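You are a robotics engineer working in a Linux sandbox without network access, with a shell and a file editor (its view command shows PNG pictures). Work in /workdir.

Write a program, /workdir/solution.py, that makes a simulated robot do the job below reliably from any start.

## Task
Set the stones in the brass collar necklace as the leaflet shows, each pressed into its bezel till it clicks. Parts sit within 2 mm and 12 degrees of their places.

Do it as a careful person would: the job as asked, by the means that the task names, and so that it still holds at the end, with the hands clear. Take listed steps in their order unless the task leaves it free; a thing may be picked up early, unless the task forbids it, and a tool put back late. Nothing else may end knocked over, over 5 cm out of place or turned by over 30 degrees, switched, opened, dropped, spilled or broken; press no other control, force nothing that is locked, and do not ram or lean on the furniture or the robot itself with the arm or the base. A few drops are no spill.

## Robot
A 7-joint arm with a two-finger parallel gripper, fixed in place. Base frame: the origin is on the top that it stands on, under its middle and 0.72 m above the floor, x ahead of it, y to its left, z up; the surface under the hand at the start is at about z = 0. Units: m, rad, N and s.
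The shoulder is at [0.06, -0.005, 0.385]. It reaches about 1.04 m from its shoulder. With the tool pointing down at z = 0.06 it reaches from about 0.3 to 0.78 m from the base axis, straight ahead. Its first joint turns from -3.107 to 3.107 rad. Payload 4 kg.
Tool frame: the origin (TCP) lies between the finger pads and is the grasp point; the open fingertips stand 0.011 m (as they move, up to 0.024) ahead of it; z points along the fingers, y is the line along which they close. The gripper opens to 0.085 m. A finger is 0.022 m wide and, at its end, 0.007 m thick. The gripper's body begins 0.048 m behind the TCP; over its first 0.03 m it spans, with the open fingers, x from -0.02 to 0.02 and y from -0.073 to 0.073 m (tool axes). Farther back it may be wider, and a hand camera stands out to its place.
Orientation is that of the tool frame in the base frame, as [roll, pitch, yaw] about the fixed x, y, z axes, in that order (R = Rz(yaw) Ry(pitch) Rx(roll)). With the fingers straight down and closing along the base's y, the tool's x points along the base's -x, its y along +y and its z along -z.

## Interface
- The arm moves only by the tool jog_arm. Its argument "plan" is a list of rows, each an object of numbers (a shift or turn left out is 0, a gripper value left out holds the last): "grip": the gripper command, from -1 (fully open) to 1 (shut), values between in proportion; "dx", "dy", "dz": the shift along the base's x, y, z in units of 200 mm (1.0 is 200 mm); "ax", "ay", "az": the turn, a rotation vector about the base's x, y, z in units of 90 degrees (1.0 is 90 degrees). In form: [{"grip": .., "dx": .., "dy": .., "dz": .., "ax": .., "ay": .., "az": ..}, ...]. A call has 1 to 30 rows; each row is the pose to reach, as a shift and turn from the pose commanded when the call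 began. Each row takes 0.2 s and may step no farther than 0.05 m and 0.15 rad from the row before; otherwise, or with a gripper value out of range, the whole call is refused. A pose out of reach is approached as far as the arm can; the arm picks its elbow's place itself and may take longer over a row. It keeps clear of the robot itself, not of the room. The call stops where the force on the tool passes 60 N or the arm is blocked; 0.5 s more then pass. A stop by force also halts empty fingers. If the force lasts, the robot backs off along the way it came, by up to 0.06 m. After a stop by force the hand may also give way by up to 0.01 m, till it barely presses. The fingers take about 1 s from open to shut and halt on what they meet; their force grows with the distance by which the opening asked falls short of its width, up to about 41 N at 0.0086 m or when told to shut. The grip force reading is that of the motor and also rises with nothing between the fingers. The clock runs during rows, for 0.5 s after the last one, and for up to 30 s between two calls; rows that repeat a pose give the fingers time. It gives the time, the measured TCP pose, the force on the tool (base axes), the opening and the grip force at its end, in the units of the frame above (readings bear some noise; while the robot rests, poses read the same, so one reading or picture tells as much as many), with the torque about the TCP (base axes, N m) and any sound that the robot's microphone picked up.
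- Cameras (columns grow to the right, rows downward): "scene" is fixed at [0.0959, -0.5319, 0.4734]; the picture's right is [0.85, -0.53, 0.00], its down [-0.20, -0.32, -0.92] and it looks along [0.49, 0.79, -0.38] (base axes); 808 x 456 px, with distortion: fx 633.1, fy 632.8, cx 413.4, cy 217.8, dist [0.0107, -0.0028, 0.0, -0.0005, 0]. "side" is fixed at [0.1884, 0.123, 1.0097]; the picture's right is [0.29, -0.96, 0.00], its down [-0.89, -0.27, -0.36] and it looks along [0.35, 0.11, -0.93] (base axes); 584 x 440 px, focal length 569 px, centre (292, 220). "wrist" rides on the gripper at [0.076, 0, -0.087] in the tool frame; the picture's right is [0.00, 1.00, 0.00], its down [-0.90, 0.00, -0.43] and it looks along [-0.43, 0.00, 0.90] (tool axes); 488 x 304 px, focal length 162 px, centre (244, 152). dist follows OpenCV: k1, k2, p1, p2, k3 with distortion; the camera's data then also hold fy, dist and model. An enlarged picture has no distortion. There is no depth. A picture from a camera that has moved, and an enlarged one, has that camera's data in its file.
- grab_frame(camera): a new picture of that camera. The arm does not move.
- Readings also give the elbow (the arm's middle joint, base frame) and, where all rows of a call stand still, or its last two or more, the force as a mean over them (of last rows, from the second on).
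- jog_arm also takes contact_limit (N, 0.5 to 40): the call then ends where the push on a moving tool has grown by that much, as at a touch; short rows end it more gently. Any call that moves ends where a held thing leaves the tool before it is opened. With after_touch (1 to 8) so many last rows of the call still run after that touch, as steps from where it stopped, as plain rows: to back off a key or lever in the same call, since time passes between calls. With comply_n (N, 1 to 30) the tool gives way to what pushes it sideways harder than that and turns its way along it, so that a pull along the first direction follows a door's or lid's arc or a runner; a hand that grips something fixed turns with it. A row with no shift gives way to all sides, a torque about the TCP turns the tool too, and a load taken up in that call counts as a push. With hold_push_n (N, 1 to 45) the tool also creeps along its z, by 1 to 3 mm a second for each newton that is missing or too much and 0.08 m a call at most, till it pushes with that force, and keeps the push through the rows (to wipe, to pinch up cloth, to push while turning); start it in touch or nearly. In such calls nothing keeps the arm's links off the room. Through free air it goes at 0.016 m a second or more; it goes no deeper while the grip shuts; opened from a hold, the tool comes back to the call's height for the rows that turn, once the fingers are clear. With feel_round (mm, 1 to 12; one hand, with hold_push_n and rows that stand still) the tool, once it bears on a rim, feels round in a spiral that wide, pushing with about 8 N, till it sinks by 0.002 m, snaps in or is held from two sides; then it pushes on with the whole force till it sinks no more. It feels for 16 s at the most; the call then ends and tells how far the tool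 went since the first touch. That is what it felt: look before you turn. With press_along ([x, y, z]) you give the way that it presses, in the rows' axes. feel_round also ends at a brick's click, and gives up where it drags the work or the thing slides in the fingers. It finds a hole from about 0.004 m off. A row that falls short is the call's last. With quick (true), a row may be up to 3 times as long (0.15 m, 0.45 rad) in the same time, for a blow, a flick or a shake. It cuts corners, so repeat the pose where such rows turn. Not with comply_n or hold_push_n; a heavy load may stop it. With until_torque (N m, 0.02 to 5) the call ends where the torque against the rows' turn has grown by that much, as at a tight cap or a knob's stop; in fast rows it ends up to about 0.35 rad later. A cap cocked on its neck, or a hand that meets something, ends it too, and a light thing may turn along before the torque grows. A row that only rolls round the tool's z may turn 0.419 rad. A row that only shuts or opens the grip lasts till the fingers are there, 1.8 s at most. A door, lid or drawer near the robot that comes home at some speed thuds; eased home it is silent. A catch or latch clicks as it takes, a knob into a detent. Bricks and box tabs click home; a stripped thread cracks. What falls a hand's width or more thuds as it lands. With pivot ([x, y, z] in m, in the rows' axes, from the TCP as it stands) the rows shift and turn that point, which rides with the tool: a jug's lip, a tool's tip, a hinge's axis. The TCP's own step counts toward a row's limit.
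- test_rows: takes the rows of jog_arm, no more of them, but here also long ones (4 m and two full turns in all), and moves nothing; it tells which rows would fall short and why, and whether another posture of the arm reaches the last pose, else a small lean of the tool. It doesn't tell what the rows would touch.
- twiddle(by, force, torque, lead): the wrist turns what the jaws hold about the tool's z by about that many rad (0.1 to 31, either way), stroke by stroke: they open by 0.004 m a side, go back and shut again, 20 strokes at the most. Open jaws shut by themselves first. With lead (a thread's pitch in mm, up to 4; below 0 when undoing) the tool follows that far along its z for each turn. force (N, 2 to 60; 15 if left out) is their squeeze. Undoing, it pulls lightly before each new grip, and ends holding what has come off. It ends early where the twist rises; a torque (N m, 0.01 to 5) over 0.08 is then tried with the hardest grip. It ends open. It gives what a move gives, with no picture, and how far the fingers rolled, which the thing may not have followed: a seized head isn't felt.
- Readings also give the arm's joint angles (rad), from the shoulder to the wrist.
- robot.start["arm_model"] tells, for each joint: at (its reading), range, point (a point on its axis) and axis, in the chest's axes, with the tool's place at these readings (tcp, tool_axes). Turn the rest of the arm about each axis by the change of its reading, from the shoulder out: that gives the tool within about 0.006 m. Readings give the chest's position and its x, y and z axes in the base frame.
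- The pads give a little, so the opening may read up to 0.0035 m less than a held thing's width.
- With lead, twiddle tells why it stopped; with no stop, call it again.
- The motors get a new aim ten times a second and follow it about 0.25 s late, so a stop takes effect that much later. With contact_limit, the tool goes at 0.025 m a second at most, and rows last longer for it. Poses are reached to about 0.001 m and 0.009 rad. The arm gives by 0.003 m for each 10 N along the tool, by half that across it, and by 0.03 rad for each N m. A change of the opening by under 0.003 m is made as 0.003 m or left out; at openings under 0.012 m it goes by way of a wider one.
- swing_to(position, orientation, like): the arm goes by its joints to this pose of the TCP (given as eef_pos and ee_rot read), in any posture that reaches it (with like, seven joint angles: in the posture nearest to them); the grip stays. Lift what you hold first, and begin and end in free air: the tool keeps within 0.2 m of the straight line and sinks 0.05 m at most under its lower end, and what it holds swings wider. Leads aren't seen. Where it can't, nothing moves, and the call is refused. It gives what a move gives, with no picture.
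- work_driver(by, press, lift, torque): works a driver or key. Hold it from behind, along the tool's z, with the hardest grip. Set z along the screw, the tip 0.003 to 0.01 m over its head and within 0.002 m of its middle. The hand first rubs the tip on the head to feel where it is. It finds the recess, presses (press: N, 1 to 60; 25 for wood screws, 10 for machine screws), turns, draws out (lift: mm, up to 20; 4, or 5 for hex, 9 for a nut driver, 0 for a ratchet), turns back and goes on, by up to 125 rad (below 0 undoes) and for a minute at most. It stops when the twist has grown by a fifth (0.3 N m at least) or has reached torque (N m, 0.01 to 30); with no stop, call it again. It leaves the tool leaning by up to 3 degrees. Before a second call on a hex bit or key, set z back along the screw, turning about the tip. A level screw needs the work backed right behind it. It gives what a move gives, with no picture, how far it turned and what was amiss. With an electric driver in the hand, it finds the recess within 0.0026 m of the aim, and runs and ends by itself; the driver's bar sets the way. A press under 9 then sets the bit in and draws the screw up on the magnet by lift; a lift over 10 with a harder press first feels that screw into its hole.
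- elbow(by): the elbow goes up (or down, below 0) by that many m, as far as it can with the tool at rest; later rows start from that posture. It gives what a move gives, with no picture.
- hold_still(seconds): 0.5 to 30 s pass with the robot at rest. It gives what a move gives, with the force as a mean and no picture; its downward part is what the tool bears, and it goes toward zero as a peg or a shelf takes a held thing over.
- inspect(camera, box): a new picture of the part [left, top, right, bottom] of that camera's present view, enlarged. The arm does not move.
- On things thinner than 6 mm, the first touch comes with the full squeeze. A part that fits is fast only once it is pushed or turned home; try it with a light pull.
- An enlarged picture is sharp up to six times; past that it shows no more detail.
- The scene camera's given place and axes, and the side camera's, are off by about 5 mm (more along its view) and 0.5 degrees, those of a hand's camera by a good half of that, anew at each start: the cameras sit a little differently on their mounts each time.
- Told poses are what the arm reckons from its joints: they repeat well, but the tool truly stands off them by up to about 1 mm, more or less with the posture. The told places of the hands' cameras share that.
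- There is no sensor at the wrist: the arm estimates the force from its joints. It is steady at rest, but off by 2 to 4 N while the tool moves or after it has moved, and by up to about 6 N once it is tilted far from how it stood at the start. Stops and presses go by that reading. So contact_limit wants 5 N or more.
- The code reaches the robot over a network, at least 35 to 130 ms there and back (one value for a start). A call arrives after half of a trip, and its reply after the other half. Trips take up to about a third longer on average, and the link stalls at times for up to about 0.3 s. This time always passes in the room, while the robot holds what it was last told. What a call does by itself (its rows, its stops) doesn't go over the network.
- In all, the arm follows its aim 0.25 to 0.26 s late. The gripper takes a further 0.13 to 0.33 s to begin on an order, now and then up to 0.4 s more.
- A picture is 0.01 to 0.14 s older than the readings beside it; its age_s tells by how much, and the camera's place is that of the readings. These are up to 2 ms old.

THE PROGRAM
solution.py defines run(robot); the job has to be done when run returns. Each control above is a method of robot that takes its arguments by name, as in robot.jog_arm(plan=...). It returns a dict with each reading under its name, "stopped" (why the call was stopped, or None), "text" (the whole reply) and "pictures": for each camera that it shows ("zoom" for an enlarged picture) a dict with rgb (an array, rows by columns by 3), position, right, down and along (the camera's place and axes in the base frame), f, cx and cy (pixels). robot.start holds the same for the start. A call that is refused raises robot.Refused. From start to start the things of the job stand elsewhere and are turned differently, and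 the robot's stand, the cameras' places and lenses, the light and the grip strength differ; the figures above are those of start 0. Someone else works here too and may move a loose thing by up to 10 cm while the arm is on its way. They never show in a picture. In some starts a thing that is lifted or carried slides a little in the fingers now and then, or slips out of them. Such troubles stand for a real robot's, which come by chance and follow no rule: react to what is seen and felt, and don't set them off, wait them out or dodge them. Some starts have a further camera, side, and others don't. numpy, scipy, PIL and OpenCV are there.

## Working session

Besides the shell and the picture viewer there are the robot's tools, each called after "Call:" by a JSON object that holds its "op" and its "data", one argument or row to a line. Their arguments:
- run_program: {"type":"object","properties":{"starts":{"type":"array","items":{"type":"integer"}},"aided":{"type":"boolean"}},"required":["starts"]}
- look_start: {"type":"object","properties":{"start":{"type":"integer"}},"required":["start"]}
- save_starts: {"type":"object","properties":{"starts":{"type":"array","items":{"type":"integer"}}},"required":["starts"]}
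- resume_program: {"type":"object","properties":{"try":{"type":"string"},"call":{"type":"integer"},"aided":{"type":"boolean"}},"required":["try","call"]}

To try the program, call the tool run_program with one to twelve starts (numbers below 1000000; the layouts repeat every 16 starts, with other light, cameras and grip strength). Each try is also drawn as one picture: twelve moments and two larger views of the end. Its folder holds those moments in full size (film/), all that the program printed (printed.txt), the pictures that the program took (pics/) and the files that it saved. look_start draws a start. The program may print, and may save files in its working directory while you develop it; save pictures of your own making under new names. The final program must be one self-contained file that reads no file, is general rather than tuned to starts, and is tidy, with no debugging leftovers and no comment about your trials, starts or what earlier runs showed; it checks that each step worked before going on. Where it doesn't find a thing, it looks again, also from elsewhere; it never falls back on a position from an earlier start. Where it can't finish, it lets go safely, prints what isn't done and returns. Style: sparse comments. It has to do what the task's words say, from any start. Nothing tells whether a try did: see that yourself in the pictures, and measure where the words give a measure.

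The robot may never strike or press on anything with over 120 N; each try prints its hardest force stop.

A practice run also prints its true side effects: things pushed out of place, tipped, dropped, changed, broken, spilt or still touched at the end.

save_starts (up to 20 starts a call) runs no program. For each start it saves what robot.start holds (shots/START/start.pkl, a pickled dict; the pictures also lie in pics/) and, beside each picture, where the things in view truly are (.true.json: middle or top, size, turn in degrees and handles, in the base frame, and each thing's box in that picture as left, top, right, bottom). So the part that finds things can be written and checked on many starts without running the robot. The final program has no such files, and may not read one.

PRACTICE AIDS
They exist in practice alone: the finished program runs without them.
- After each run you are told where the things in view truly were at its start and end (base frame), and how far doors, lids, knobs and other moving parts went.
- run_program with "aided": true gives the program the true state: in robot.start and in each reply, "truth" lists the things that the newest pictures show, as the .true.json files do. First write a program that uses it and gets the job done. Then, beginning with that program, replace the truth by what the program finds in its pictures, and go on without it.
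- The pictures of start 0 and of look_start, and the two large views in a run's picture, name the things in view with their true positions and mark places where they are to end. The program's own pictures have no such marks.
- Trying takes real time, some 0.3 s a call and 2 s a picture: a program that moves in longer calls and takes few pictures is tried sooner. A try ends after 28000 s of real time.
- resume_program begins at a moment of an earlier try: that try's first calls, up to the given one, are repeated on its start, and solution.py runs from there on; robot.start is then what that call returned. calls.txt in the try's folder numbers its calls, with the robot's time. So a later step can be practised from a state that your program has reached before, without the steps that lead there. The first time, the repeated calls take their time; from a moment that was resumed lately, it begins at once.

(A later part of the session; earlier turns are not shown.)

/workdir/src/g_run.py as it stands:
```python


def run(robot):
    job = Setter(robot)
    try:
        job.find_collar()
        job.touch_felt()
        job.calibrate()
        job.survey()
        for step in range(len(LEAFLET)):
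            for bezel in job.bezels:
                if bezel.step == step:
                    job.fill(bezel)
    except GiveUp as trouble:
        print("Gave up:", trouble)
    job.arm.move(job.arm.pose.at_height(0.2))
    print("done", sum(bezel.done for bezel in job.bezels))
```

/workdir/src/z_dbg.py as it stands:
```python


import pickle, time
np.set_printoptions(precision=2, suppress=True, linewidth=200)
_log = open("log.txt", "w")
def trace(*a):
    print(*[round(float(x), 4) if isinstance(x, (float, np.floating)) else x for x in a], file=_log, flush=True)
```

Call:
{"op": "run_program", "data": {
  "starts": [1,2,3,5,6,8]
}}

```text
start 1: the program ran to its end; ended at 712 s after 600 calls; force stops 0; side effects: none; picture: runs/016_start1/film.png
truly, at the start (base frame, m): red round stone middle [0.545, 0.274, 0.034], turned -135.0 degrees; white round stone middle [0.383, 0.026, 0.034], turned -135.0 degrees; red round stone middle [0.301, 0.03, 0.034], turned -135.0 degrees; white round stone middle [0.669, 0.228, 0.034], turned -135.0 degrees; red round stone middle [0.626, 0.27, 0.034], turned -135.0 degrees; white round stone middle [0.623, 0.351, 0.034], turned -135.0 degrees; red round stone middle [0.386, -0.055, 0.034], turned -135.0 degrees; teal oval stone middle [0.262, -0.009, 0.034], turned -135.0 degrees; blue square stone middle [0.344, -0.013, 0.034], turned -135.0 degrees; teal oval stone middle [0.584, 0.313, 0.034], turned -135.0 degrees; blue square stone middle [0.708, 0.267, 0.034], turned -135.0 degrees; teal oval stone middle [0.665, 0.309, 0.034], turned -135.0 degrees; orange drop stone middle [0.34, 0.069, 0.034], turned -135.0 degrees; green drop stone middle [0.588, 0.231, 0.034], turned -135.0 degrees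; orange drop stone middle [0.305, -0.052, 0.034], turned -135.0 degrees; brass collar middle [0.516, 0.098, 0.027], turned -135.0 degrees
truly, at the end (base frame, m): red round stone middle [0.566, 0.143, 0.031], turned -116.0 degrees; white round stone middle [0.496, 0.12, 0.031], turned -135.0 degrees; red round stone middle [0.473, 0.049, 0.031], turned 164.0 degrees; white round stone middle [0.541, 0.143, 0.031], turned -135.0 degrees; red round stone middle [0.516, 0.135, 0.031], turned -150.0 degrees; white round stone middle [0.473, 0.075, 0.031], turned -150.0 degrees; red round stone middle [0.481, 0.099, 0.031], turned -105.0 degrees; teal oval stone middle [0.443, 0.079, 0.031], turned -135.0 degrees; blue square stone middle [0.454, 0.113, 0.031], turned -45.0 degrees; teal oval stone middle [0.536, 0.173, 0.031], turned -135.0 degrees; blue square stone middle [0.503, 0.162, 0.031], turned 135.0 degrees; teal oval stone middle [0.474, 0.141, 0.031], turned -135.0 degrees; orange drop stone middle [0.479, 0.186, 0.031], turned -135.0 degrees; green drop stone middle [0.451, 0.164, 0.031], turned -133.0 degrees; orange drop stone middle [0.429, 0.137, 0.031], turned -135.0 degrees; brass collar middle [0.517, 0.099, 0.027], turned -135.0 degrees
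done 15

start 2: the program ran to its end; ended at 1092 s after 893 calls; force stops 0; side effects: none; picture: runs/016_start2/film.png
truly, at the start (base frame, m): red round stone middle [0.581, 0.38, 0.034], turned -135.0 degrees; white round stone middle [0.418, 0.132, 0.034], turned -135.0 degrees; red round stone middle [0.337, 0.136, 0.034], turned -135.0 degrees; white round stone middle [0.704, 0.334, 0.034], turned -135.0 degrees; red round stone middle [0.662, 0.376, 0.034], turned -135.0 degrees; white round stone middle [0.658, 0.457, 0.034], turned -135.0 degrees; red round stone middle [0.421, 0.051, 0.034], turned -135.0 degrees; teal oval stone middle [0.298, 0.097, 0.034], turned -135.0 degrees; blue square stone middle [0.379, 0.093, 0.034], turned -135.0 degrees; teal oval stone middle [0.62, 0.418, 0.034], turned -135.0 degrees; blue square stone middle [0.743, 0.372, 0.034], turned -135.0 degrees; teal oval stone middle [0.701, 0.415, 0.034], turned -135.0 degrees; orange drop stone middle [0.376, 0.175, 0.034], turned -135.0 degrees; green drop stone middle [0.623, 0.337, 0.034], turned -135.0 degrees; orange drop stone middle [0.34, 0.054, 0.034], turned -135.0 degrees; brass collar middle [0.551, 0.204, 0.027], turned -135.0 degrees
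truly, at the end (base frame, m): red round stone middle [0.602, 0.248, 0.031], turned -135.0 degrees; white round stone middle [0.531, 0.225, 0.031], turned -89.0 degrees; red round stone middle [0.508, 0.155, 0.031], turned -165.0 degrees; white round stone middle [0.576, 0.248, 0.031], turned -106.0 degrees; red round stone middle [0.552, 0.24, 0.031], turned -120.0 degrees; white round stone middle [0.508, 0.18, 0.031], turned -150.0 degrees; red round stone middle [0.516, 0.205, 0.031], turned -79.0 degrees; teal oval stone middle [0.51, 0.247, 0.031], turned -135.0 degrees; blue square stone middle [0.489, 0.218, 0.031], turned -135.0 degrees; teal oval stone middle [0.572, 0.278, 0.031], turned -135.0 degrees; blue square stone middle [0.538, 0.267, 0.031], turned 135.0 degrees; teal oval stone middle [0.701, 0.415, 0.034], turned -135.0 degrees; orange drop stone middle [0.515, 0.292, 0.031], turned -139.0 degrees; green drop stone middle [0.487, 0.27, 0.031], turned -132.0 degrees; orange drop stone middle [0.465, 0.242, 0.031], turned -134.0 degrees; brass collar middle [0.552, 0.204, 0.027], turned -135.0 degrees
done 14

start 3: the program ran to its end; ended at 1250 s after 983 calls; force stops 0; side effects: none; picture: runs/016_start3/film.png
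truly, at the start (base frame, m): red round stone middle [0.142, 0.529, 0.034], turned -90.0 degrees; white round stone middle [0.202, 0.239, 0.034], turned -90.0 degrees; red round stone middle [0.142, 0.184, 0.034], turned -90.0 degrees; white round stone middle [0.262, 0.584, 0.034], turned -90.0 degrees; red round stone middle [0.202, 0.584, 0.034], turned -90.0 degrees; white round stone middle [0.142, 0.639, 0.034], turned -90.0 degrees; red round stone middle [0.262, 0.184, 0.034], turned -90.0 degrees; teal oval stone middle [0.142, 0.129, 0.034], turned -90.0 degrees; blue square stone middle [0.202, 0.184, 0.034], turned -90.0 degrees; teal oval stone middle [0.142, 0.584, 0.034], turned -90.0 degrees; blue square stone middle [0.262, 0.639, 0.034], turned -90.0 degrees; teal oval stone middle [0.202, 0.639, 0.034], turned -90.0 degrees; orange drop stone middle [0.142, 0.239, 0.034], turned -90.0 degrees; green drop stone middle [0.202, 0.529, 0.034], turned -90.0 degrees; orange drop stone middle [0.202, 0.129, 0.034], turned -90.0 degrees; collar necklace leaflet middle [0.522, 0.384, 0.133], turned -90.0 degrees
truly, at the end (base frame, m): red round stone middle [0.249, 0.451, 0.031], turned -60.0 degrees; white round stone middle [0.216, 0.384, 0.031], turned 0.0 degrees; red round stone middle [0.142, 0.184, 0.034], turned -90.0 degrees; white round stone middle [0.231, 0.433, 0.031], turned -75.0 degrees; red round stone middle [0.22, 0.41, 0.031], turned -90.0 degrees; white round stone middle [0.232, 0.336, 0.031], turned -105.0 degrees; red round stone middle [0.22, 0.359, 0.031], turned -75.0 degrees; teal oval stone middle [0.207, 0.319, 0.031], turned 90.0 degrees; blue square stone middle [0.191, 0.35, 0.031], turned -89.0 degrees; teal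 oval stone middle [0.207, 0.45, 0.031], turned -90.0 degrees; blue square stone middle [0.191, 0.419, 0.031], turned -89.0 degrees; teal oval stone middle [0.186, 0.384, 0.031], turned -90.0 degrees; orange drop stone middle [0.142, 0.239, 0.034], turned -90.0 degrees; green drop stone middle [0.153, 0.384, 0.031], turned -90.0 degrees; orange drop stone middle [0.157, 0.419, 0.031], turned -95.0 degrees; collar necklace leaflet middle [0.522, 0.384, 0.133], turned -90.0 degrees
done 13

start 5: the program ran to its end; ended at 857 s after 779 calls; force stops 0; side effects: none; picture: runs/016_start5/film.png
truly, at the start (base frame, m): red round stone middle [0.475, 0.344, 0.034], turned -135.0 degrees; white round stone middle [0.312, 0.097, 0.034], turned -135.0 degrees; red round stone middle [0.231, 0.1, 0.034], turned -135.0 degrees; white round stone middle [0.598, 0.298, 0.034], turned -135.0 degrees; red round stone middle [0.556, 0.341, 0.034], turned -135.0 degrees; white round stone middle [0.552, 0.422, 0.034], turned -135.0 degrees; red round stone middle [0.315, 0.015, 0.034], turned -135.0 degrees; teal oval stone middle [0.192, 0.061, 0.034], turned -135.0 degrees; blue square stone middle [0.273, 0.058, 0.034], turned -135.0 degrees; teal oval stone middle [0.513, 0.383, 0.034], turned -135.0 degrees; blue square stone middle [0.637, 0.337, 0.034], turned -135.0 degrees; teal oval stone middle [0.595, 0.38, 0.034], turned -135.0 degrees; orange drop stone middle [0.269, 0.139, 0.034], turned -135.0 degrees; green drop stone middle [0.517, 0.302, 0.034], turned -135.0 degrees; orange drop stone middle [0.234, 0.019, 0.034], turned -135.0 degrees; brass collar middle [0.445, 0.169, 0.027], turned -135.0 degrees
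truly, at the end (base frame, m): red round stone middle [0.495, 0.214, 0.031], turned -104.0 degrees; white round stone middle [0.424, 0.191, 0.031], turned -44.0 degrees; red round stone middle [0.402, 0.12, 0.031], turned -75.0 degrees; white round stone middle [0.47, 0.214, 0.031], turned -120.0 degrees; red round stone middle [0.445, 0.206, 0.031], turned -120.0 degrees; white round stone middle [0.402, 0.146, 0.031], turned -150.0 degrees; red round stone middle [0.409, 0.17, 0.031], turned -120.0 degrees; teal oval stone middle [0.469, 0.144, 0.03], turned 39.0 degrees; blue square stone middle [0.383, 0.184, 0.031], turned -135.0 degrees; teal oval stone middle [0.465, 0.244, 0.031], turned -134.0 degrees; blue square stone middle [0.432, 0.233, 0.031], turned -134.0 degrees; teal oval stone middle [0.403, 0.212, 0.031], turned -135.0 degrees; orange drop stone middle [0.408, 0.257, 0.031], turned -136.0 degrees; green drop stone middle [0.38, 0.235, 0.031], turned -136.0 degrees; orange drop stone middle [0.358, 0.208, 0.031], turned -136.0 degrees; brass collar middle [0.446, 0.17, 0.027], turned -135.0 degrees
done 14

start 6: the program ran to its end; ended at 728 s after 618 calls; force stops 0; side effects: none; picture: runs/016_start6/film.png
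truly, at the start (base frame, m): red round stone middle [0.51, 0.238, 0.034], turned -135.0 degrees; white round stone middle [0.347, -0.009, 0.034], turned -135.0 degrees; red round stone middle [0.266, -0.006, 0.034], turned -135.0 degrees; white round stone middle [0.634, 0.192, 0.034], turned -135.0 degrees; red round stone middle [0.591, 0.235, 0.034], turned -135.0 degrees; white round stone middle [0.588, 0.316, 0.034], turned -135.0 degrees; red round stone middle [0.351, -0.091, 0.034], turned -135.0 degrees; teal oval stone middle [0.227, -0.045, 0.034], turned -135.0 degrees; blue square stone middle [0.308, -0.048, 0.034], turned -135.0 degrees; teal oval stone middle [0.549, 0.277, 0.034], turned -135.0 degrees; blue square stone middle [0.673, 0.231, 0.034], turned -135.0 degrees; teal oval stone middle [0.63, 0.274, 0.034], turned -135.0 degrees; orange drop stone middle [0.305, 0.033, 0.034], turned -135.0 degrees; green drop stone middle [0.552, 0.196, 0.034], turned -135.0 degrees; orange drop stone middle [0.269, -0.087, 0.034], turned -135.0 degrees; brass collar middle [0.48, 0.063, 0.027], turned -135.0 degrees
truly, at the end (base frame, m): red round stone middle [0.53, 0.108, 0.031], turned -164.0 degrees; white round stone middle [0.459, 0.085, 0.031], turned -30.0 degrees; red round stone middle [0.436, 0.014, 0.031], turned -120.0 degrees; white round stone middle [0.505, 0.108, 0.031], turned -75.0 degrees; red round stone middle [0.48, 0.1, 0.031], turned -135.0 degrees; white round stone middle [0.436, 0.039, 0.031], turned -165.0 degrees; red round stone middle [0.444, 0.064, 0.031], turned -120.0 degrees; teal oval stone middle [0.407, 0.044, 0.031], turned -136.0 degrees; blue square stone middle [0.418, 0.077, 0.031], turned -135.0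 degrees; teal oval stone middle [0.5, 0.137, 0.031], turned -135.0 degrees; blue square stone middle [0.466, 0.126, 0.031], turned -135.0 degrees; teal oval stone middle [0.438, 0.106, 0.031], turned -136.0 degrees; orange drop stone middle [0.443, 0.151, 0.031], turned -135.0 degrees; green drop stone middle [0.415, 0.129, 0.031], turned -135.0 degrees; orange drop stone middle [0.393, 0.101, 0.031], turned -135.0 degrees; brass collar middle [0.481, 0.063, 0.027], turned -135.0 degrees
done 15

start 8: the program ran to its end; ended at 1270 s after 1019 calls; force stops 0; side effects: none; picture: runs/016_start8/film.png
truly, at the start (base frame, m): red round stone middle [0.142, 0.529, 0.034], turned -90.0 degrees; white round stone middle [0.202, 0.239, 0.034], turned -90.0 degrees; red round stone middle [0.142, 0.184, 0.034], turned -90.0 degrees; white round stone middle [0.262, 0.584, 0.034], turned -90.0 degrees; red round stone middle [0.202, 0.584, 0.034], turned -90.0 degrees; white round stone middle [0.142, 0.639, 0.034], turned -90.0 degrees; red round stone middle [0.262, 0.184, 0.034], turned -90.0 degrees; teal oval stone middle [0.142, 0.129, 0.034], turned -90.0 degrees; blue square stone middle [0.202, 0.184, 0.034], turned -90.0 degrees; teal oval stone middle [0.142, 0.584, 0.034], turned -90.0 degrees; blue square stone middle [0.262, 0.639, 0.034], turned -90.0 degrees; teal oval stone middle [0.202, 0.639, 0.034], turned -90.0 degrees; orange drop stone middle [0.142, 0.239, 0.034], turned -90.0 degrees; green drop stone middle [0.202, 0.529, 0.034], turned -90.0 degrees; orange drop stone middle [0.202, 0.129, 0.034], turned -90.0 degrees; brass collar middle [0.245, 0.384, 0.027], turned -90.0 degrees
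truly, at the end (base frame, m): red round stone middle [0.25, 0.452, 0.031], turned -59.0 degrees; white round stone middle [0.216, 0.385, 0.031], turned 15.0 degrees; red round stone middle [0.142, 0.184, 0.034], turned -90.0 degrees; white round stone middle [0.232, 0.433, 0.031], turned -75.0 degrees; red round stone middle [0.22, 0.411, 0.031], turned -91.0 degrees; white round stone middle [0.231, 0.337, 0.031], turned -104.0 degrees; red round stone middle [0.22, 0.36, 0.031], turned -75.0 degrees; teal oval stone middle [0.142, 0.129, 0.034], turned -90.0 degrees; blue square stone middle [0.191, 0.351, 0.031], turned -89.0 degrees; teal oval stone middle [0.207, 0.451, 0.031], turned -89.0 degrees; blue square stone middle [0.191, 0.42, 0.031], turned -90.0 degrees; teal oval stone middle [0.186, 0.385, 0.031], turned -89.0 degrees; orange drop stone middle [0.142, 0.239, 0.034], turned -90.0 degrees; green drop stone middle [0.153, 0.385, 0.031], turned -85.0 degrees; orange drop stone middle [0.157, 0.42, 0.031], turned -94.0 degrees; collar necklace leaflet middle [0.518, 0.4, 0.133], turned -90.0 degrees
done 12
```

```bash
cd /workdir; ls; ls runs | tail -20; wc -l src/*.py; cat build.sh
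```

```text
__pycache__
build.sh
dev0.py
pics
runs
shots
solution.py
src
start0
tmp
003_start9
004_start4
005_start4
006_start4
007_start4
008_start4
009_start4
010_start2
010_start8
011_start2
012_start2
013_start4
014_start4
015_start4
016_start1
016_start2
016_start3
016_start5
016_start6
016_start8
  155 src/a_model.py
  276 src/b_vision.py
  192 src/c_arm.py
   69 src/d_room.py
  267 src/e_job.py
  343 src/f_set.py
   17 src/g_run.py
   23 src/x1.py
   30 src/x2.py
   12 src/x3.py
    7 src/z_dbg.py
 1391 total
#!/bin/bash
cd /workdir; cat src/[a-f]_*.py src/z_dbg.py ${1:-src/g_run.py} > solution.py
```

```bash
cd /workdir; cat src/a_model.py src/c_arm.py src/d_room.py
```

```text
"""Sets the stones in the brass collar, in the order of the leaflet's steps."""
from dataclasses import dataclass
from functools import lru_cache
from itertools import product

import cv2
import numpy as np
from scipy import ndimage
from scipy.optimize import least_squares
from scipy.spatial.transform import Rotation

MM = 1e-3
UP = np.array([0.0, 0.0, 1.0])

SHAPE = {"red": "round", "white": "round", "teal": "oval", "blue": "square",
         "orange": "drop", "green": "drop"}
SYMMETRY = {"round": 0, "oval": 2, "square": 4, "drop": 1}
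# Hue in degrees, its spread, and the least saturation.
HUES = {"red": (-3, 13, 0.25), "orange": (25, 8, 0.42), "green": (113, 28, 0.2),
        "teal": (175, 18, 0.22), "blue": (230, 15, 0.3)}

# The leaflet's steps: colour and bezel middle in mm. The collar's y points to the clasp.
LEAFLET = [
    [("red", -66.2, 4.2), ("white", -48.1, -13.9), ("red", -25.3, -25.5), ("white", 0.0, -29.5),
     ("red", 25.3, -25.5), ("white", 48.1, -13.9), ("red", 66.2, 4.2)],
    [("teal", -65.7, -38.1), ("blue", -34.5, -53.9), ("teal", 0.0, -59.5),
     ("blue", 34.5, -53.9), ("teal", 65.7, -38.1)],
    [("orange", -35.0, -88.0), ("green", 0.0, -92.2), ("orange", 35.0, -88.0)],
]
PLATE_CIRCLE = (-29.5 * MM, 87.5 * MM)
NECK_CIRCLE = (52.0 * MM, 68.0 * MM)
TRAY_HALF = np.array([0.293, 0.143])
# The jig's stops: ranges of x and y.
STOPS = [((-0.098, -0.0875), (-0.06, 0.013)), ((0.0875, 0.098), (-0.06, 0.013)),
         ((-0.022, 0.022), (-0.128, -0.117)), ((-0.022, 0.022), (0.117, 0.128))]

# Heights over the felt.
SEAT, LIP, BEZEL_FLOOR, RIM, POST, STOP = np.array([0.8, 2.4, 2.8, 4.1, 3.8, 8.0]) * MM
TRAY_HEIGHT, FELT_GIVE = 24.2 * MM, 0.8 * MM
STONE_SIDE, STONE_HEIGHT = 8 * MM, 12 * MM
BEZEL_PLAY = 0.5 * MM

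# Fingertips ahead of the TCP, when shut and when a stone's width apart.
TIP_SHUT, TIP = 24.4 * MM, 24.7 * MM
CAMERA_IN_TOOL = np.array([0.076, 0.0, -0.087])
MAX_OPENING = 0.085
PAD_HALF, FINGER_END = 11 * MM, 7 * MM
# The fingertips stay this far over a stone's foot, so that they clear the bezel's rim.
BITE = 3.5 * MM


class GiveUp(Exception):
    pass


def wrap(angle):
    return (angle + np.pi) % (2 * np.pi) - np.pi


def direction(angle):
    return np.array([np.cos(angle), np.sin(angle), 0.0])


def rot_z(angle):
    return Rotation.from_rotvec(angle * UP).as_matrix()


def place(pose, points):
    """Points of a thing at pose (x, y, z, yaw), or at each of many poses, in the base frame."""
    pose = np.asarray(pose)[..., None, :]
    c, s = np.cos(pose[..., 3]), np.sin(pose[..., 3])
    x, y, z = np.atleast_2d(points).T
    return np.stack([c * x - s * y, s * x + c * y, z + 0 * c], -1) + pose[..., :3]


def local(pose, points):
    return (np.asarray(points) - pose[:3]) @ rot_z(pose[3])


@lru_cache(None)
def outline(shape, count=48):
    """A stone's girdle and its outward normals."""
    t = (np.arange(count) + 0.5) * 2 * np.pi / count
    c, s = np.cos(t), np.sin(t)
    if shape == "round":
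        x, y = 7 * c, 7 * s
    elif shape == "oval":
        x, y = 9 * c, 12 * s
    elif shape == "square":
        x, y = 8 * np.array([c, s]) / (abs(c) ** 5 + abs(s) ** 5) ** 0.2
    else:
        u = 1 - abs(t - np.pi / 2) / (np.pi / 2)
        x = np.where(s > 0, 9 * np.sign(c) * (1 - u * u), 9 * c)
        y = np.where(s > 0, 17.3 * u, 9 * s) - 4
    points = np.c_[x, y, 0 * x] * MM
    normals = np.cross(np.roll(points, -1, 0) - np.roll(points, 1, 0), UP)
    return points, normals / np.linalg.norm(normals, axis=1)[:, None]


@lru_cache(None)
def body(shape):
    """Points on a stone's surface, from the middle of its foot."""
    girdle, normals = outline(shape)
    rings = [girdle - normals * 0.4 * MM, girdle + UP * 0.6 * MM]
    for a in np.radians([0, 15, 30, 45, 60, 75]):
        rings.append(girdle * np.cos(a) + UP * (STONE_SIDE + (STONE_HEIGHT - STONE_SIDE) * np.sin(a)))
    return np.vstack(rings)


@dataclass(eq=False)
class Bezel:
    colour: str
    at: np.ndarray
    step: int
    filled: bool = False
    done: bool = False

    @property
    def shape(self):
        return SHAPE[self.colour]

    def pose(self, collar):
        return np.r_[place(collar, self.at)[0], collar[3]]


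@dataclass(eq=False)
class Stone:
    colour: str
    pose: np.ndarray
    strength: float = 1.0
    askew: bool = False

    @property
    def shape(self):
        return SHAPE[self.colour]


@dataclass
class Load:
    """A held stone: its foot in the tool frame, its yaw from the hand's heading."""
    colour: str
    foot: np.ndarray
    yaw: float
    pitch: float
    width: float
    true: bool

    @property
    def shape(self):
        return SHAPE[self.colour]


def make_bezels():
    return [Bezel(colour, np.array([x, y, 0.0]) * MM, step)
            for step, row in enumerate(LEAFLET) for colour, x, y in row]


def hand_axes(heading, pitch=0.0):
    """Fingers down, the camera toward heading; a positive pitch swings the fingers that way."""
    return rot_z(heading) @ np.diag([1.0, -1.0, -1.0]) @ Rotation.from_euler("y", pitch).as_matrix()


@dataclass
class Pose:
    p: np.ndarray
    heading: float
    pitch: float = 0.0

    @property
    def R(self):
        return hand_axes(self.heading, self.pitch)

    def shifted(self, by):
        return Pose(self.p + by, self.heading, self.pitch)

    def at_height(self, z):
        return Pose(np.r_[self.p[:2], z], self.heading, self.pitch)


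def pose_of(p, R):
    return Pose(p, np.arctan2(R[0, 1], -R[1, 1]), np.arctan2(R[2, 0], -R[2, 2]))


class Arm:
    MAX_TWIST = np.radians(150)

    def __init__(self, robot):
        self.robot, self.state = robot, robot.start
        model = robot.start["arm_model"]
        chest, axes = np.array(robot.start["chest position"]), np.array(robot.start["chest axes"])
        joints = chest + np.array(model["point"] + [model["tcp"]]) @ axes
        self.shoulder = np.r_[joints[0, :2], joints[1, 2]]
        upper, fore, self.hand_length = (np.linalg.norm(joints[a] - joints[b]) for a, b in ((1, 3), (3, 5), (5, 7)))
        folded = np.sqrt(upper ** 2 + fore ** 2 + 2 * upper * fore * np.cos(model["range"][3][1]))
        self.span = (folded + 0.02, upper + fore - 0.015)
        self.wide = View(robot.start["pictures"]["wrist"])
        self.lever = self.wide.told.inv().apply(self.wide.p - self.p)
        self.mount = np.zeros(6)
        self.grip = -1.0
        self.snaps = 0
        self.aim_p, self.aim_R = self.p, self.R

    @property
    def p(self):
        return np.array(self.state["eef_pos"], float)

    @property
    def R(self):
        return Rotation.from_euler("xyz", self.state["ee_rot"]).as_matrix()

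    @property
    def pose(self):
        return pose_of(self.p, self.R)

    @property
    def width(self):
        return self.state["gripper_width"]

    @property
    def push(self):
        return self.state["force"][2]

    def wrist(self, pose):
        return pose.p - pose.R[:, 2] * self.hand_length - self.shoulder

    def twist(self, pose):
        """The camera's side as seen from the shoulder; the last joint follows it."""
        wrist = self.wrist(pose)
        return wrap(pose.heading - np.arctan2(wrist[1], wrist[0]))

    def reaches(self, pose):
        stretch = np.linalg.norm(self.wrist(pose))
        return self.span[0] < stretch < self.span[1] and abs(self.twist(pose)) < self.MAX_TWIST

    def note(self, reply):
        self.state = reply
        heard = " ".join(line for line in reply["text"].splitlines() if line.startswith("heard"))
        self.snaps += "snap" in heard or "click" in heard
        for line in reply["text"].splitlines():  #dbg
            if ("heard" in line and "snap" not in line) or (line.split(":")[0] not in self.robot.start and not line.startswith(("joints allow", "heard", "stopped in row"))): trace("      >", line[:150])  #dbg

    def send(self, waypoints, **options):
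        """Runs through (position, axes) waypoints; False if the arm was stopped."""
        for first in range(0, len(waypoints), 20):
            part = waypoints[first:first + 20]
            rows = []
            for p, R in part:
                turn = Rotation.from_matrix(R @ self.aim_R.T).as_rotvec()
                values = np.r_[self.grip, (p - self.aim_p) / 0.2, turn / (np.pi / 2)]
                rows.append(dict(zip(("grip", "dx", "dy", "dz", "ax", "ay", "az"), map(float, values))))
            self.note(self.robot.jog_arm(plan=rows, **options))
            self.aim_p, self.aim_R = part[-1]
            if self.state["stopped"]:
                self.aim_p, self.aim_R = self.p, self.R
                return False
        return True

    def path(self, goals, stride):
        """Waypoints through the goals, turning the way that keeps the last joint in its range."""
        start = self.pose
        start.p = self.aim_p
        last_joint = self.state["joint angles"][-1]
        twist = last_joint + wrap(self.twist(start) - last_joint)
        waypoints = []
        for goal in goals:
            swing = wrap(goal.heading - self.twist(goal) - start.heading + twist)
            end_twist = self.twist(goal)
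            if abs(wrap(goal.heading - start.heading)) < 0.05 and abs(swing) < 0.1:
                end_twist = twist + wrap(end_twist - twist)
            turn, tilt, shift = swing + end_twist - twist, goal.pitch - start.pitch, goal.p - start.p
            count = int(max(np.linalg.norm(shift) / stride, np.hypot(turn, tilt) / 0.125)) + 1
            for k in np.arange(1, count + 1) / count:
                waypoints.append((start.p + k * shift, hand_axes(start.heading + k * turn, start.pitch + k * tilt)))
            start, twist = goal, end_twist
        return waypoints

    def move(self, *goals, stride=0.04, **options):
        """Moves through free air; False if the last goal was not reached."""
        if not self.send(self.path(goals, stride), **options):
            return False
        miss = np.linalg.norm(self.p - self.aim_p)
        if miss > 2 * MM:
            self.aim_p, self.aim_R = self.p, self.R
        return miss < 4 * MM

    def nudge(self, shift, axes=None, stride=0.004, **options):
        """Shifts the commanded pose, whatever the tool bears."""
        count = int(np.linalg.norm(shift) / stride) + 1
        axes = self.aim_R if axes is None else axes
        return self.send([(self.aim_p + shift * k / count, axes) for k in range(1, count + 1)], **options)

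    def settle(self, goal, tolerance):
        """Closes in on a goal. The arm steps by a millimetre, so it comes down anew till it lands near."""
        bias = np.zeros(3)
        for attempt in range(10):
            self.move(goal.shifted(bias + UP * 4 * MM), goal.shifted(bias), stride=0.02)
            self.rest()
            miss = goal.p - self.p
            if np.linalg.norm(miss[:2]) < tolerance * (1 + 0.06 * attempt) and abs(miss[2]) < 1 * MM:
                trace("   settle", attempt, miss * 1e3, bias * 1e3)  #dbg
                return True
            bias = np.clip(bias + miss * 0.4, -1.5 * MM, 1.5 * MM)
        return np.linalg.norm(miss) < 1.2 * MM

    def rest(self):
        self.note(self.robot.hold_still(seconds=0.5))

    def set_opening(self, opening, now=True):
        self.grip = float(np.clip(1 - 2 * opening / MAX_OPENING, -1, 1))
        if now:
            before = self.p
            self.nudge(np.zeros(3))
            if np.linalg.norm(self.p - before) > 1.5 * MM:
                self.aim_p = self.p

    def wrist_view(self, picture):
        """The camera's place is taken from the tool's, so that both share one reckoning."""
        position = self.p + View(picture).told.apply(self.lever)
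        return View(dict(picture, position=position), self.mount)

    def picture(self, camera="wrist"):
        picture = self.robot.grab_frame(camera=camera)["pictures"][camera]
        return self.wrist_view(picture) if camera == "wrist" else View(picture)

    def pixels(self, tool_points):
        start = self.robot.start
        R = Rotation.from_euler("xyz", start["ee_rot"]).as_matrix()
        return self.wide.remount(self.mount).project(tool_points @ R.T + start["eef_pos"])

    def zoom(self, points):
        """An enlarged wrist picture that holds these points, taken at rest."""
        self.rest()
        size = self.wide.size
        uv = self.pixels((points - self.p) @ self.R)
        low, high = np.clip(uv.min(0), 0, size), np.clip(uv.max(0), 0, size)
        half = size / 2 * np.clip(np.max((high - low) / size), 1 / 6, 1)
        middle = np.clip((low + high) / 2, half, size - half)
        box = [int(round(v)) for v in (*(middle - half), *(middle + half))]
        return self.wrist_view(self.robot.inspect(camera="wrist", box=box)["pictures"]["zoom"])

    def hidden(self, view, point):
        """Whether the hand may hide that point from the wrist camera."""
        eye, at = (view.p - self.p) @ self.R, (point - self.p) @ self.R
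        if at[0] > PAD_HALF:
            return False
        _, y, z = eye + (at - eye) * (eye[0] - PAD_HALF) / (eye[0] - at[0])
        return z < TIP + 0.008 and abs(y) < self.width / 2 + 0.02 + 0.6 * (TIP - z)


def hand_points(opening):
    """Points on the hull of the fingers, the gripper, the camera and the wrist, in the tool frame."""
    gap = opening / 2
    sections = [(TIP, 0.011, gap + 0.007), (0.012, 0.011, gap + 0.014), (-0.012, 0.014, gap + 0.022),
                (-0.030, 0.020, 0.062), (-0.048, 0.020, 0.073), (-0.078, 0.020, 0.073)]
    points = [(i * x, j * y, z) for z, x, y in sections for i in (-1, 1) for j in (-1, 0, 1)]
    for z in (-0.08, -0.11, -0.14, -0.2, -0.26, -0.32):
        points += [direction(a) * 0.047 + UP * z for a in np.arange(12) * np.pi / 6]
    points += product((0.05, 0.1), (-0.025, 0.025), (-0.085, -0.125))
    points += product((0.085,), (-0.05, 0.05), (-0.15, -0.21))
    return np.array(points)


def box_distance(points, low, high):
    outside = np.maximum(np.array(low) - points, points - np.array(high))
    return np.linalg.norm(np.maximum(outside, 0), axis=-1) + np.minimum(outside.max(-1), 0)


def room_clearance(pose, tray, opening):
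    """The hand's least distance from the robot's stand and from the leaflet behind the tray."""
    points = pose.p + hand_points(opening) @ pose.R.T
    stand = box_distance(points, (-0.088, -0.128, 0.055), (0.126, 0.223, 0.101))
    pedestal = np.maximum(np.linalg.norm(points[:, :2] - (0.0, 0.045), axis=1) - 0.11, points[:, 2] - 0.06)
    column = np.linalg.norm(points[:, :2] - (0.06, 0.0), axis=1) - 0.06
    pole = np.linalg.norm(points[:, :2] - (-0.05, 0.175), axis=1) - 0.06
    x, y, z = local(tray, points).T
    leaflet = np.max([(0.165 + 0.45 * z - y) * 0.9, abs(x) - 0.26, z - 0.25, y - 0.4], axis=0)
    return min(part.min() for part in (stand, pedestal, column, pole, leaflet))


def finger_clearance(pose, opening, obstacles):
    """The least distance of these points from the fingers and from the space between them."""
    x, y, z = ((obstacles - pose.p) @ pose.R).T
    outer = opening / 2 + FINGER_END + 0.55 * np.maximum(TIP - z, 0)
    return np.max([abs(x) - PAD_HALF, abs(y) - outer, z - TIP], axis=0).min()


def rectangle(x_range, y_range, z):
    """Points along the border of a level rectangle."""
    xs, ys = (np.linspace(*span, int(np.ptp(span) / 0.004) + 2) for span in (x_range, y_range))
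    return np.array([(x, y, z) for x, y in (*product(xs, y_range), *product(x_range, ys))])


def ring(centre, radius):
    return centre + radius * np.array([direction(a) for a in np.arange(8) * np.pi / 4])


def stone_width(shape, yaw):
    """A stone's width between the pads, at that yaw from the hand's heading."""
    return np.ptp(outline(shape)[0] @ direction(np.pi / 2 - yaw))


def grip_yaws(shape):
    """The yaws from the hand's heading at which a stone sits steadily between the pads."""
    if shape == "round":
        return np.arange(24) * np.pi / 12
    return np.arange(4) * np.pi / 2 if shape == "square" else np.array([-np.pi / 2, np.pi / 2])


def grasp_pose(stone, heading, pitch, bite):
    """The pose whose fingertips flank the stone; a leaning hand takes it near the pads' low corner."""
    if not pitch:
        return Pose(stone.pose[:3] + UP * (bite + TIP), heading)
    waist = place(stone.pose, [0, -4 * MM * (stone.shape == "drop"), 0])[0]
    along = -np.sign(pitch) * 5.5 * MM
    rise = 1.5 * MM + (PAD_HALF - abs(along)) * np.sin(abs(pitch))
    return Pose(waist + UP * rise - hand_axes(heading, pitch) @ [along, 0, TIP], heading, pitch)
```

```bash
cd /workdir; cat src/e_job.py
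```

```text
class Bench:
    """What is known of the workplace, and how to move and look round in it."""

    def __init__(self, robot):
        self.arm = Arm(robot)
        self.bezels = make_bezels()
        self.stones, self.posts, self.mirages = [], [], []
        self.collar = self.tray = None

    @property
    def felt(self):
        return self.tray[2]

    @property
    def cruise(self):
        """The TCP's height at which a held stone clears all others."""
        return self.felt + 0.054

    def allowed(self, pose, opening=0.03, margin=0.004):
        return self.arm.reaches(pose) and room_clearance(pose, self.tray, opening) > margin

    def passable(self, pose):
        stretch = np.linalg.norm(self.arm.wrist(pose))
        return (self.arm.span[0] - 0.012 < stretch < self.arm.span[1] + 0.008
                and room_clearance(pose, self.tray, self.arm.width) > 0.002)

    def routes(self, start, goal):
        for height in (self.cruise, 0.16, 0.24, 0.33):
            first, last = (pose.at_height(max(pose.p[2], height)) for pose in (start, goal))
            yield [first, last]
            for share in (0.0, 1.0):
                hub = place(self.tray, [0, -0.06, 0])[0]
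                hub[2] = max(first.p[2], last.p[2]) if share else height
                yield [first, Pose(hub, first.heading, first.pitch), Pose(hub, last.heading, last.pitch), last]

    def travel(self, goal):
        """Goes to the goal over the stones, and round or over the stand and the leaflet."""
        arm = self.arm
        for route in self.routes(arm.pose, goal):
            if all(self.passable(pose_of(p, R)) for p, R in arm.path(route, 0.02)[1:-1]):
                break
        else:
            trace("  NO ROUTE", arm.pose, goal)  #dbg
        if len(route) > 2 or route[0].p[2] > max(self.cruise, arm.p[2]) + 1e-3: trace("  route", len(route), route[0].p[2])  #dbg
        ok = arm.move(*route, goal)  #dbg
        if not ok: trace("  TRAVEL FAILED", arm.state["stopped"], arm.pose, goal, arm.state["joint angles"])  #dbg
        return ok

    def viewpoint(self, point, height, heading=None):
        """A pose from which the wrist camera looks down on the point."""
        heading = self.arm.pose.heading if heading is None else heading
        options = []
        for turn, pitch, slant in product(np.radians(np.arange(-180, 180, 20)),
                                          (0.1, 0.0, 0.3, -0.2, -0.4, -0.6), (0.0, 0.25, 0.5, 0.75)):
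            if -0.1 < slant + pitch < 0.42:
                camera = point + height * (UP + np.tan(slant) * direction(heading + turn))
                pose = Pose(camera - hand_axes(heading + turn, pitch) @ CAMERA_IN_TOOL, heading + turn, pitch)
                options.append((0.3 * abs(turn) + abs(pitch - 0.1) + 4 * slant, pose))
        options.sort(key=lambda option: option[0])
        return next((pose for _, pose in options if self.allowed(pose, margin=0.012)), None)

    # The collar

    def collar_middle(self):
        return place(self.collar, [0, -0.045, BEZEL_FLOOR])[0]

    def collar_view(self):
        return self.arm.zoom(ring(self.collar_middle(), 0.082))

    def sight_collar(self, reach):
        """Goes over the collar's supposed place and finds it there; False if it is not there."""
        pose = self.viewpoint(self.collar_middle(), 0.24)
        if pose is None or not self.travel(pose):
            return False
        self.arm.rest()
        middle = place(self.collar, [0, PLATE_CIRCLE[0], 0])[0]
        view = self.arm.picture()
        guess, _ = match_collar(view, self.bezels, self.felt, middle, reach, 2 * MM, np.radians(np.arange(0, 360, 4)))
        before, self.collar = self.collar, guess
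        if self.refine_collar(self.collar_view()):
            return True
        self.collar = before
        return False

    def refine_collar(self, view):
        middle = place(self.collar, [0, PLATE_CIRCLE[0], 0])[0]
        yaws = self.collar[3] + np.radians(np.arange(-5, 5.1, 1))
        guess, value = match_collar(view, self.bezels, self.felt, middle, 0.012, 1 * MM, yaws)
        empty = [bezel for bezel in self.bezels if not bezel.filled]
        found = find_bezels(view, guess, empty, 3 * MM)
        trace("refine", value, len(found), guess)  #dbg
        if value < 0.55 or len(found) < 0.4 * len(empty):
            return {}
        self.collar, _ = fit_collar(view, guess, found)
        return found

    def collar_guesses(self, views):
        yaws = np.radians(np.arange(0, 360, 6))
        guesses = [match_collar(view, self.bezels, TRAY_HEIGHT, np.array([0.35, 0.0]), 0.7, 3 * MM, yaws)
                   for view in views]
        return [pose for pose, value in sorted(guesses, key=lambda guess: -guess[1]) if value > 0.5]

    def find_collar(self):
        arm = self.arm
        arm.set_opening(0.03, now=False)
        arm.move(arm.pose.at_height(max(arm.p[2], 0.36)))
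        cameras = list(arm.robot.start["pictures"])
        for bearing in (None, 0.3, 1.0, -0.4, -1.1):
            if bearing is not None:
                arm.move(arm.pose.at_height(0.38), Pose(direction(bearing) * 0.5 + UP * 0.38, bearing, 0.2))
            for guess in self.collar_guesses([arm.picture(camera) for camera in cameras]):
                self.collar = self.tray = guess
                if self.sight_collar(0.05):
                    self.tray = self.collar
                    return
        raise GiveUp("the collar was not found")

    def touch_felt(self):
        """Takes the felt's height by touch, inside the neck ring."""
        arm = self.arm
        spot = place(self.collar, [0, 0.025, TIP_SHUT])[0]
        pose = next(pose for pose in self.uprights(spot + UP * 0.012, arm.pose.heading) if self.allowed(pose))
        arm.set_opening(0.0, now=False)
        self.travel(pose.shifted(UP * 0.03))
        for _ in range(6):
            if arm.nudge(-UP * 0.02, stride=0.002, contact_limit=6):
                continue
            before = arm.p[2]
            arm.nudge(-UP * 0.004)
            if before - arm.p[2] < 1.5 * MM:
                level = arm.p[2] - TIP_SHUT + FELT_GIVE
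                trace("felt", level, arm.state["force"])  #dbg
                arm.nudge(UP * 0.03, stride=0.02)
                self.collar, self.tray = (np.r_[pose[:2], level, pose[3]] for pose in (self.collar, self.tray))
                return
        raise GiveUp("the felt was not felt")

    @staticmethod
    def uprights(p, heading):
        turns = sorted(np.radians(np.arange(-180, 180, 15)), key=abs)
        return [Pose(p, heading + turn) for turn in turns]

    def calibrate(self):
        """Finds how the wrist camera sits on its mount by viewing the bezels from all round."""
        arm = self.arm
        arm.set_opening(0.03, now=False)
        middle = self.collar_middle()
        bearing = np.arctan2(*(middle - arm.shoulder)[1::-1])
        # Twist in degrees, pitch, and the camera's place from the middle, in the heading's axes.
        stations = [(125, 0, (0.0, 0.0, 0.14)), (115, 0, (0.07, 0.04, 0.15)), (60, 0.25, (-0.03, -0.04, 0.16)),
                    (10, 0, (0.07, -0.04, 0.15)), (0, 0, (0.0, 0.03, 0.14)), (-55, -0.2, (0.1, 0.0, 0.17)),
                    (-65, 0, (0.0, -0.03, 0.14)), (-120, 0, (0.07, 0.04, 0.15))]
        sightings = []
        for twist, pitch, offset in stations[::1 if arm.twist(arm.pose) > 0 else -1]:
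            heading = bearing + np.radians(twist)
            camera = middle + rot_z(heading) @ offset
            pose = Pose(camera - hand_axes(heading, pitch) @ CAMERA_IN_TOOL, heading, pitch)
            if self.allowed(pose) and self.travel(pose):
                view = self.collar_view()
                found = self.refine_collar(view)
                if found:
                    sightings.append((view, found))
        if len(sightings) < 3:
            raise GiveUp("the bezels could not be made out")
        for _ in range(2):
            arm.mount, self.collar = fit_mount(sightings, self.collar)
            empty = [bezel for bezel in self.bezels if not bezel.filled]
            sightings = [(view, find_bezels(view.remount(arm.mount), self.collar, empty, 2 * MM) or found)
                         for view, found in sightings]
        self.tray = self.collar
        trace("mount", arm.mount * 1e3, "collar", self.collar * 1e3)  #dbg
        for view, found in sightings:  #dbg
            c, n = fit_collar(view, self.collar, found); trace("  view", len(found), n, (c - self.collar) * 1e3)  #dbg

    # The stones

    def on_tray(self, point):
        return np.all(abs(local(self.tray, point)[:2]) < TRAY_HALF)

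    def ground(self, point):
        """The height at which a stone's foot is likely to be at that place."""
        if not self.on_tray(point):
            return self.felt - TRAY_HEIGHT
        if any(np.linalg.norm((point - post)[:2]) < 5 * MM for post in self.posts):
            return self.felt + POST
        return self.felt + LIP * self.on_plate(point)

    def on_plate(self, point):
        x, y, _ = local(self.collar, point)
        return np.hypot(x, y - PLATE_CIRCLE[0]) < PLATE_CIRCLE[1] and np.hypot(x, y - NECK_CIRCLE[0]) > NECK_CIRCLE[1]

    def obstacles(self, but=None):
        parts = [place(self.tray, rectangle(*stop, STOP)) for stop in STOPS]
        parts += [place(self.tray, rectangle(*np.outer(TRAY_HALF, (-1, 1)), 2 * MM))]
        parts += [place(stone.pose, body(stone.shape)) for stone in self.stones
                  if stone is not but and stone.strength > 0.5]
        parts += [place(bezel.pose(self.collar) + [0, 0, SEAT, 0], body(bezel.shape))
                  for bezel in self.bezels if bezel.filled and bezel is not but]
        parts += [ring(np.r_[post[:2], self.felt + POST], 6 * MM) for post in self.posts
                  if not isinstance(but, Stone) or np.linalg.norm((post - but.pose[:3])[:2]) > 5 * MM]
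        return np.vstack(parts)

    def note_stones(self, view, centre, reach, first=False):
        """Brings the list of loose stones up to date round a point."""
        def covered(point):
            return (np.linalg.norm((point - centre)[:2]) < reach and view.sees(ring(point, 0.008)).all()
                    and not self.arm.hidden(view, point))

        def taken(colour, point):
            others = [(b.colour, b.pose(self.collar)[:3]) for b in self.bezels if b.filled] + self.mirages
            return any(c == colour and np.linalg.norm((point - p)[:2]) < 0.008 for c, p in others)

        self.stones = [stone for stone in self.stones if not covered(stone.pose[:3] + UP * 0.008)]
        wanted = sorted({bezel.colour for bezel in self.bezels if not bezel.filled})
        for colour, point, strength in spot_stones(view, np.r_[centre[:2], self.ground(centre) + 0.008, 0], reach, wanted):
            level = self.felt + POST if first and self.on_tray(point) else self.ground(point)
            point = view.on_level(view.project(point), level + 0.007)
            if not covered(point) or taken(colour, point) or local(self.tray, point)[1] > 0.165:
                continue
            pose, contrast = rough_stone(view, colour, np.r_[point[:2], level, 0], 4 * MM)
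            if contrast > (0.22 if colour == "white" else 0.35) and strength > 0.4:
                self.stones = [stone for stone in self.stones if stone.colour != colour
                               or np.linalg.norm((stone.pose - pose)[:2]) > 0.011]
                doubtful = colour == "white" and self.on_plate(point)
                self.stones.append(Stone(colour, pose, strength * (0.5 if doubtful else 1)))

    def scan(self, x, y, first=False):
        centre = place(self.tray, [x, y, 0])[0]
        pose = self.viewpoint(centre, 0.24)
        if pose is not None and self.travel(pose):
            self.note_stones(self.arm.zoom(ring(centre, 0.105)), centre, 0.115, first)

    def survey(self):
        for x in sorted((-0.2, 0.2), key=lambda x: abs(x - local(self.tray, self.arm.p)[0])):
            self.scan(x, -0.045, first=True)
        self.posts = [stone.pose[:3] for stone in self.stones if self.on_tray(stone.pose[:3])]
        trace("survey", len(self.stones), [(s.colour, *np.round(local(self.tray, s.pose[:3])[:2] * 1e3).tolist()) for s in self.stones])  #dbg

    def locate(self, colour, near):
        """A loose stone of that colour; if none is known, the tray and the table round it are searched."""
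        def distance(tile):
            return np.linalg.norm(local(self.tray, near)[:2] - tile)

        def known(least):
            return [stone for stone in self.stones if stone.colour == colour and stone.strength > least]

        def nearest(stones):
            return min(stones, key=lambda stone: np.linalg.norm(stone.pose[:3] - near), default=None)

        wanted = sum(bezel.colour == colour and not bezel.filled for bezel in self.bezels)
        tray = sorted(product((-0.22, -0.075, 0.075, 0.22), (-0.075, 0.065)), key=distance)
        table = sorted([*product((-0.36, 0.36), (-0.2, -0.06, 0.08)), *product(np.arange(-3, 4, 2) * 0.07, (-0.21,))], key=distance)
        again = sorted(product(np.arange(-2, 3) * 0.14, (-0.14, 0.0, 0.11)), key=distance)
        close = [np.minimum(local(self.tray, near)[:2], (1, 0.1))]
        for tiles, least in ((close + tray, 0.55), (table, 0.2), (again, 0.2)):
            for tile in tiles:
                if len(known(least)) >= wanted:
                    return nearest(known(least))
                trace("  search", colour, tile)  #dbg
                self.scan(*tile)
        return nearest(known(0.0))

    def top_pose(self, point, heading):
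        """The pose that has the wrist camera right over the point."""
        return Pose(point - direction(heading) * CAMERA_IN_TOOL[0], heading).at_height(self.cruise)
```

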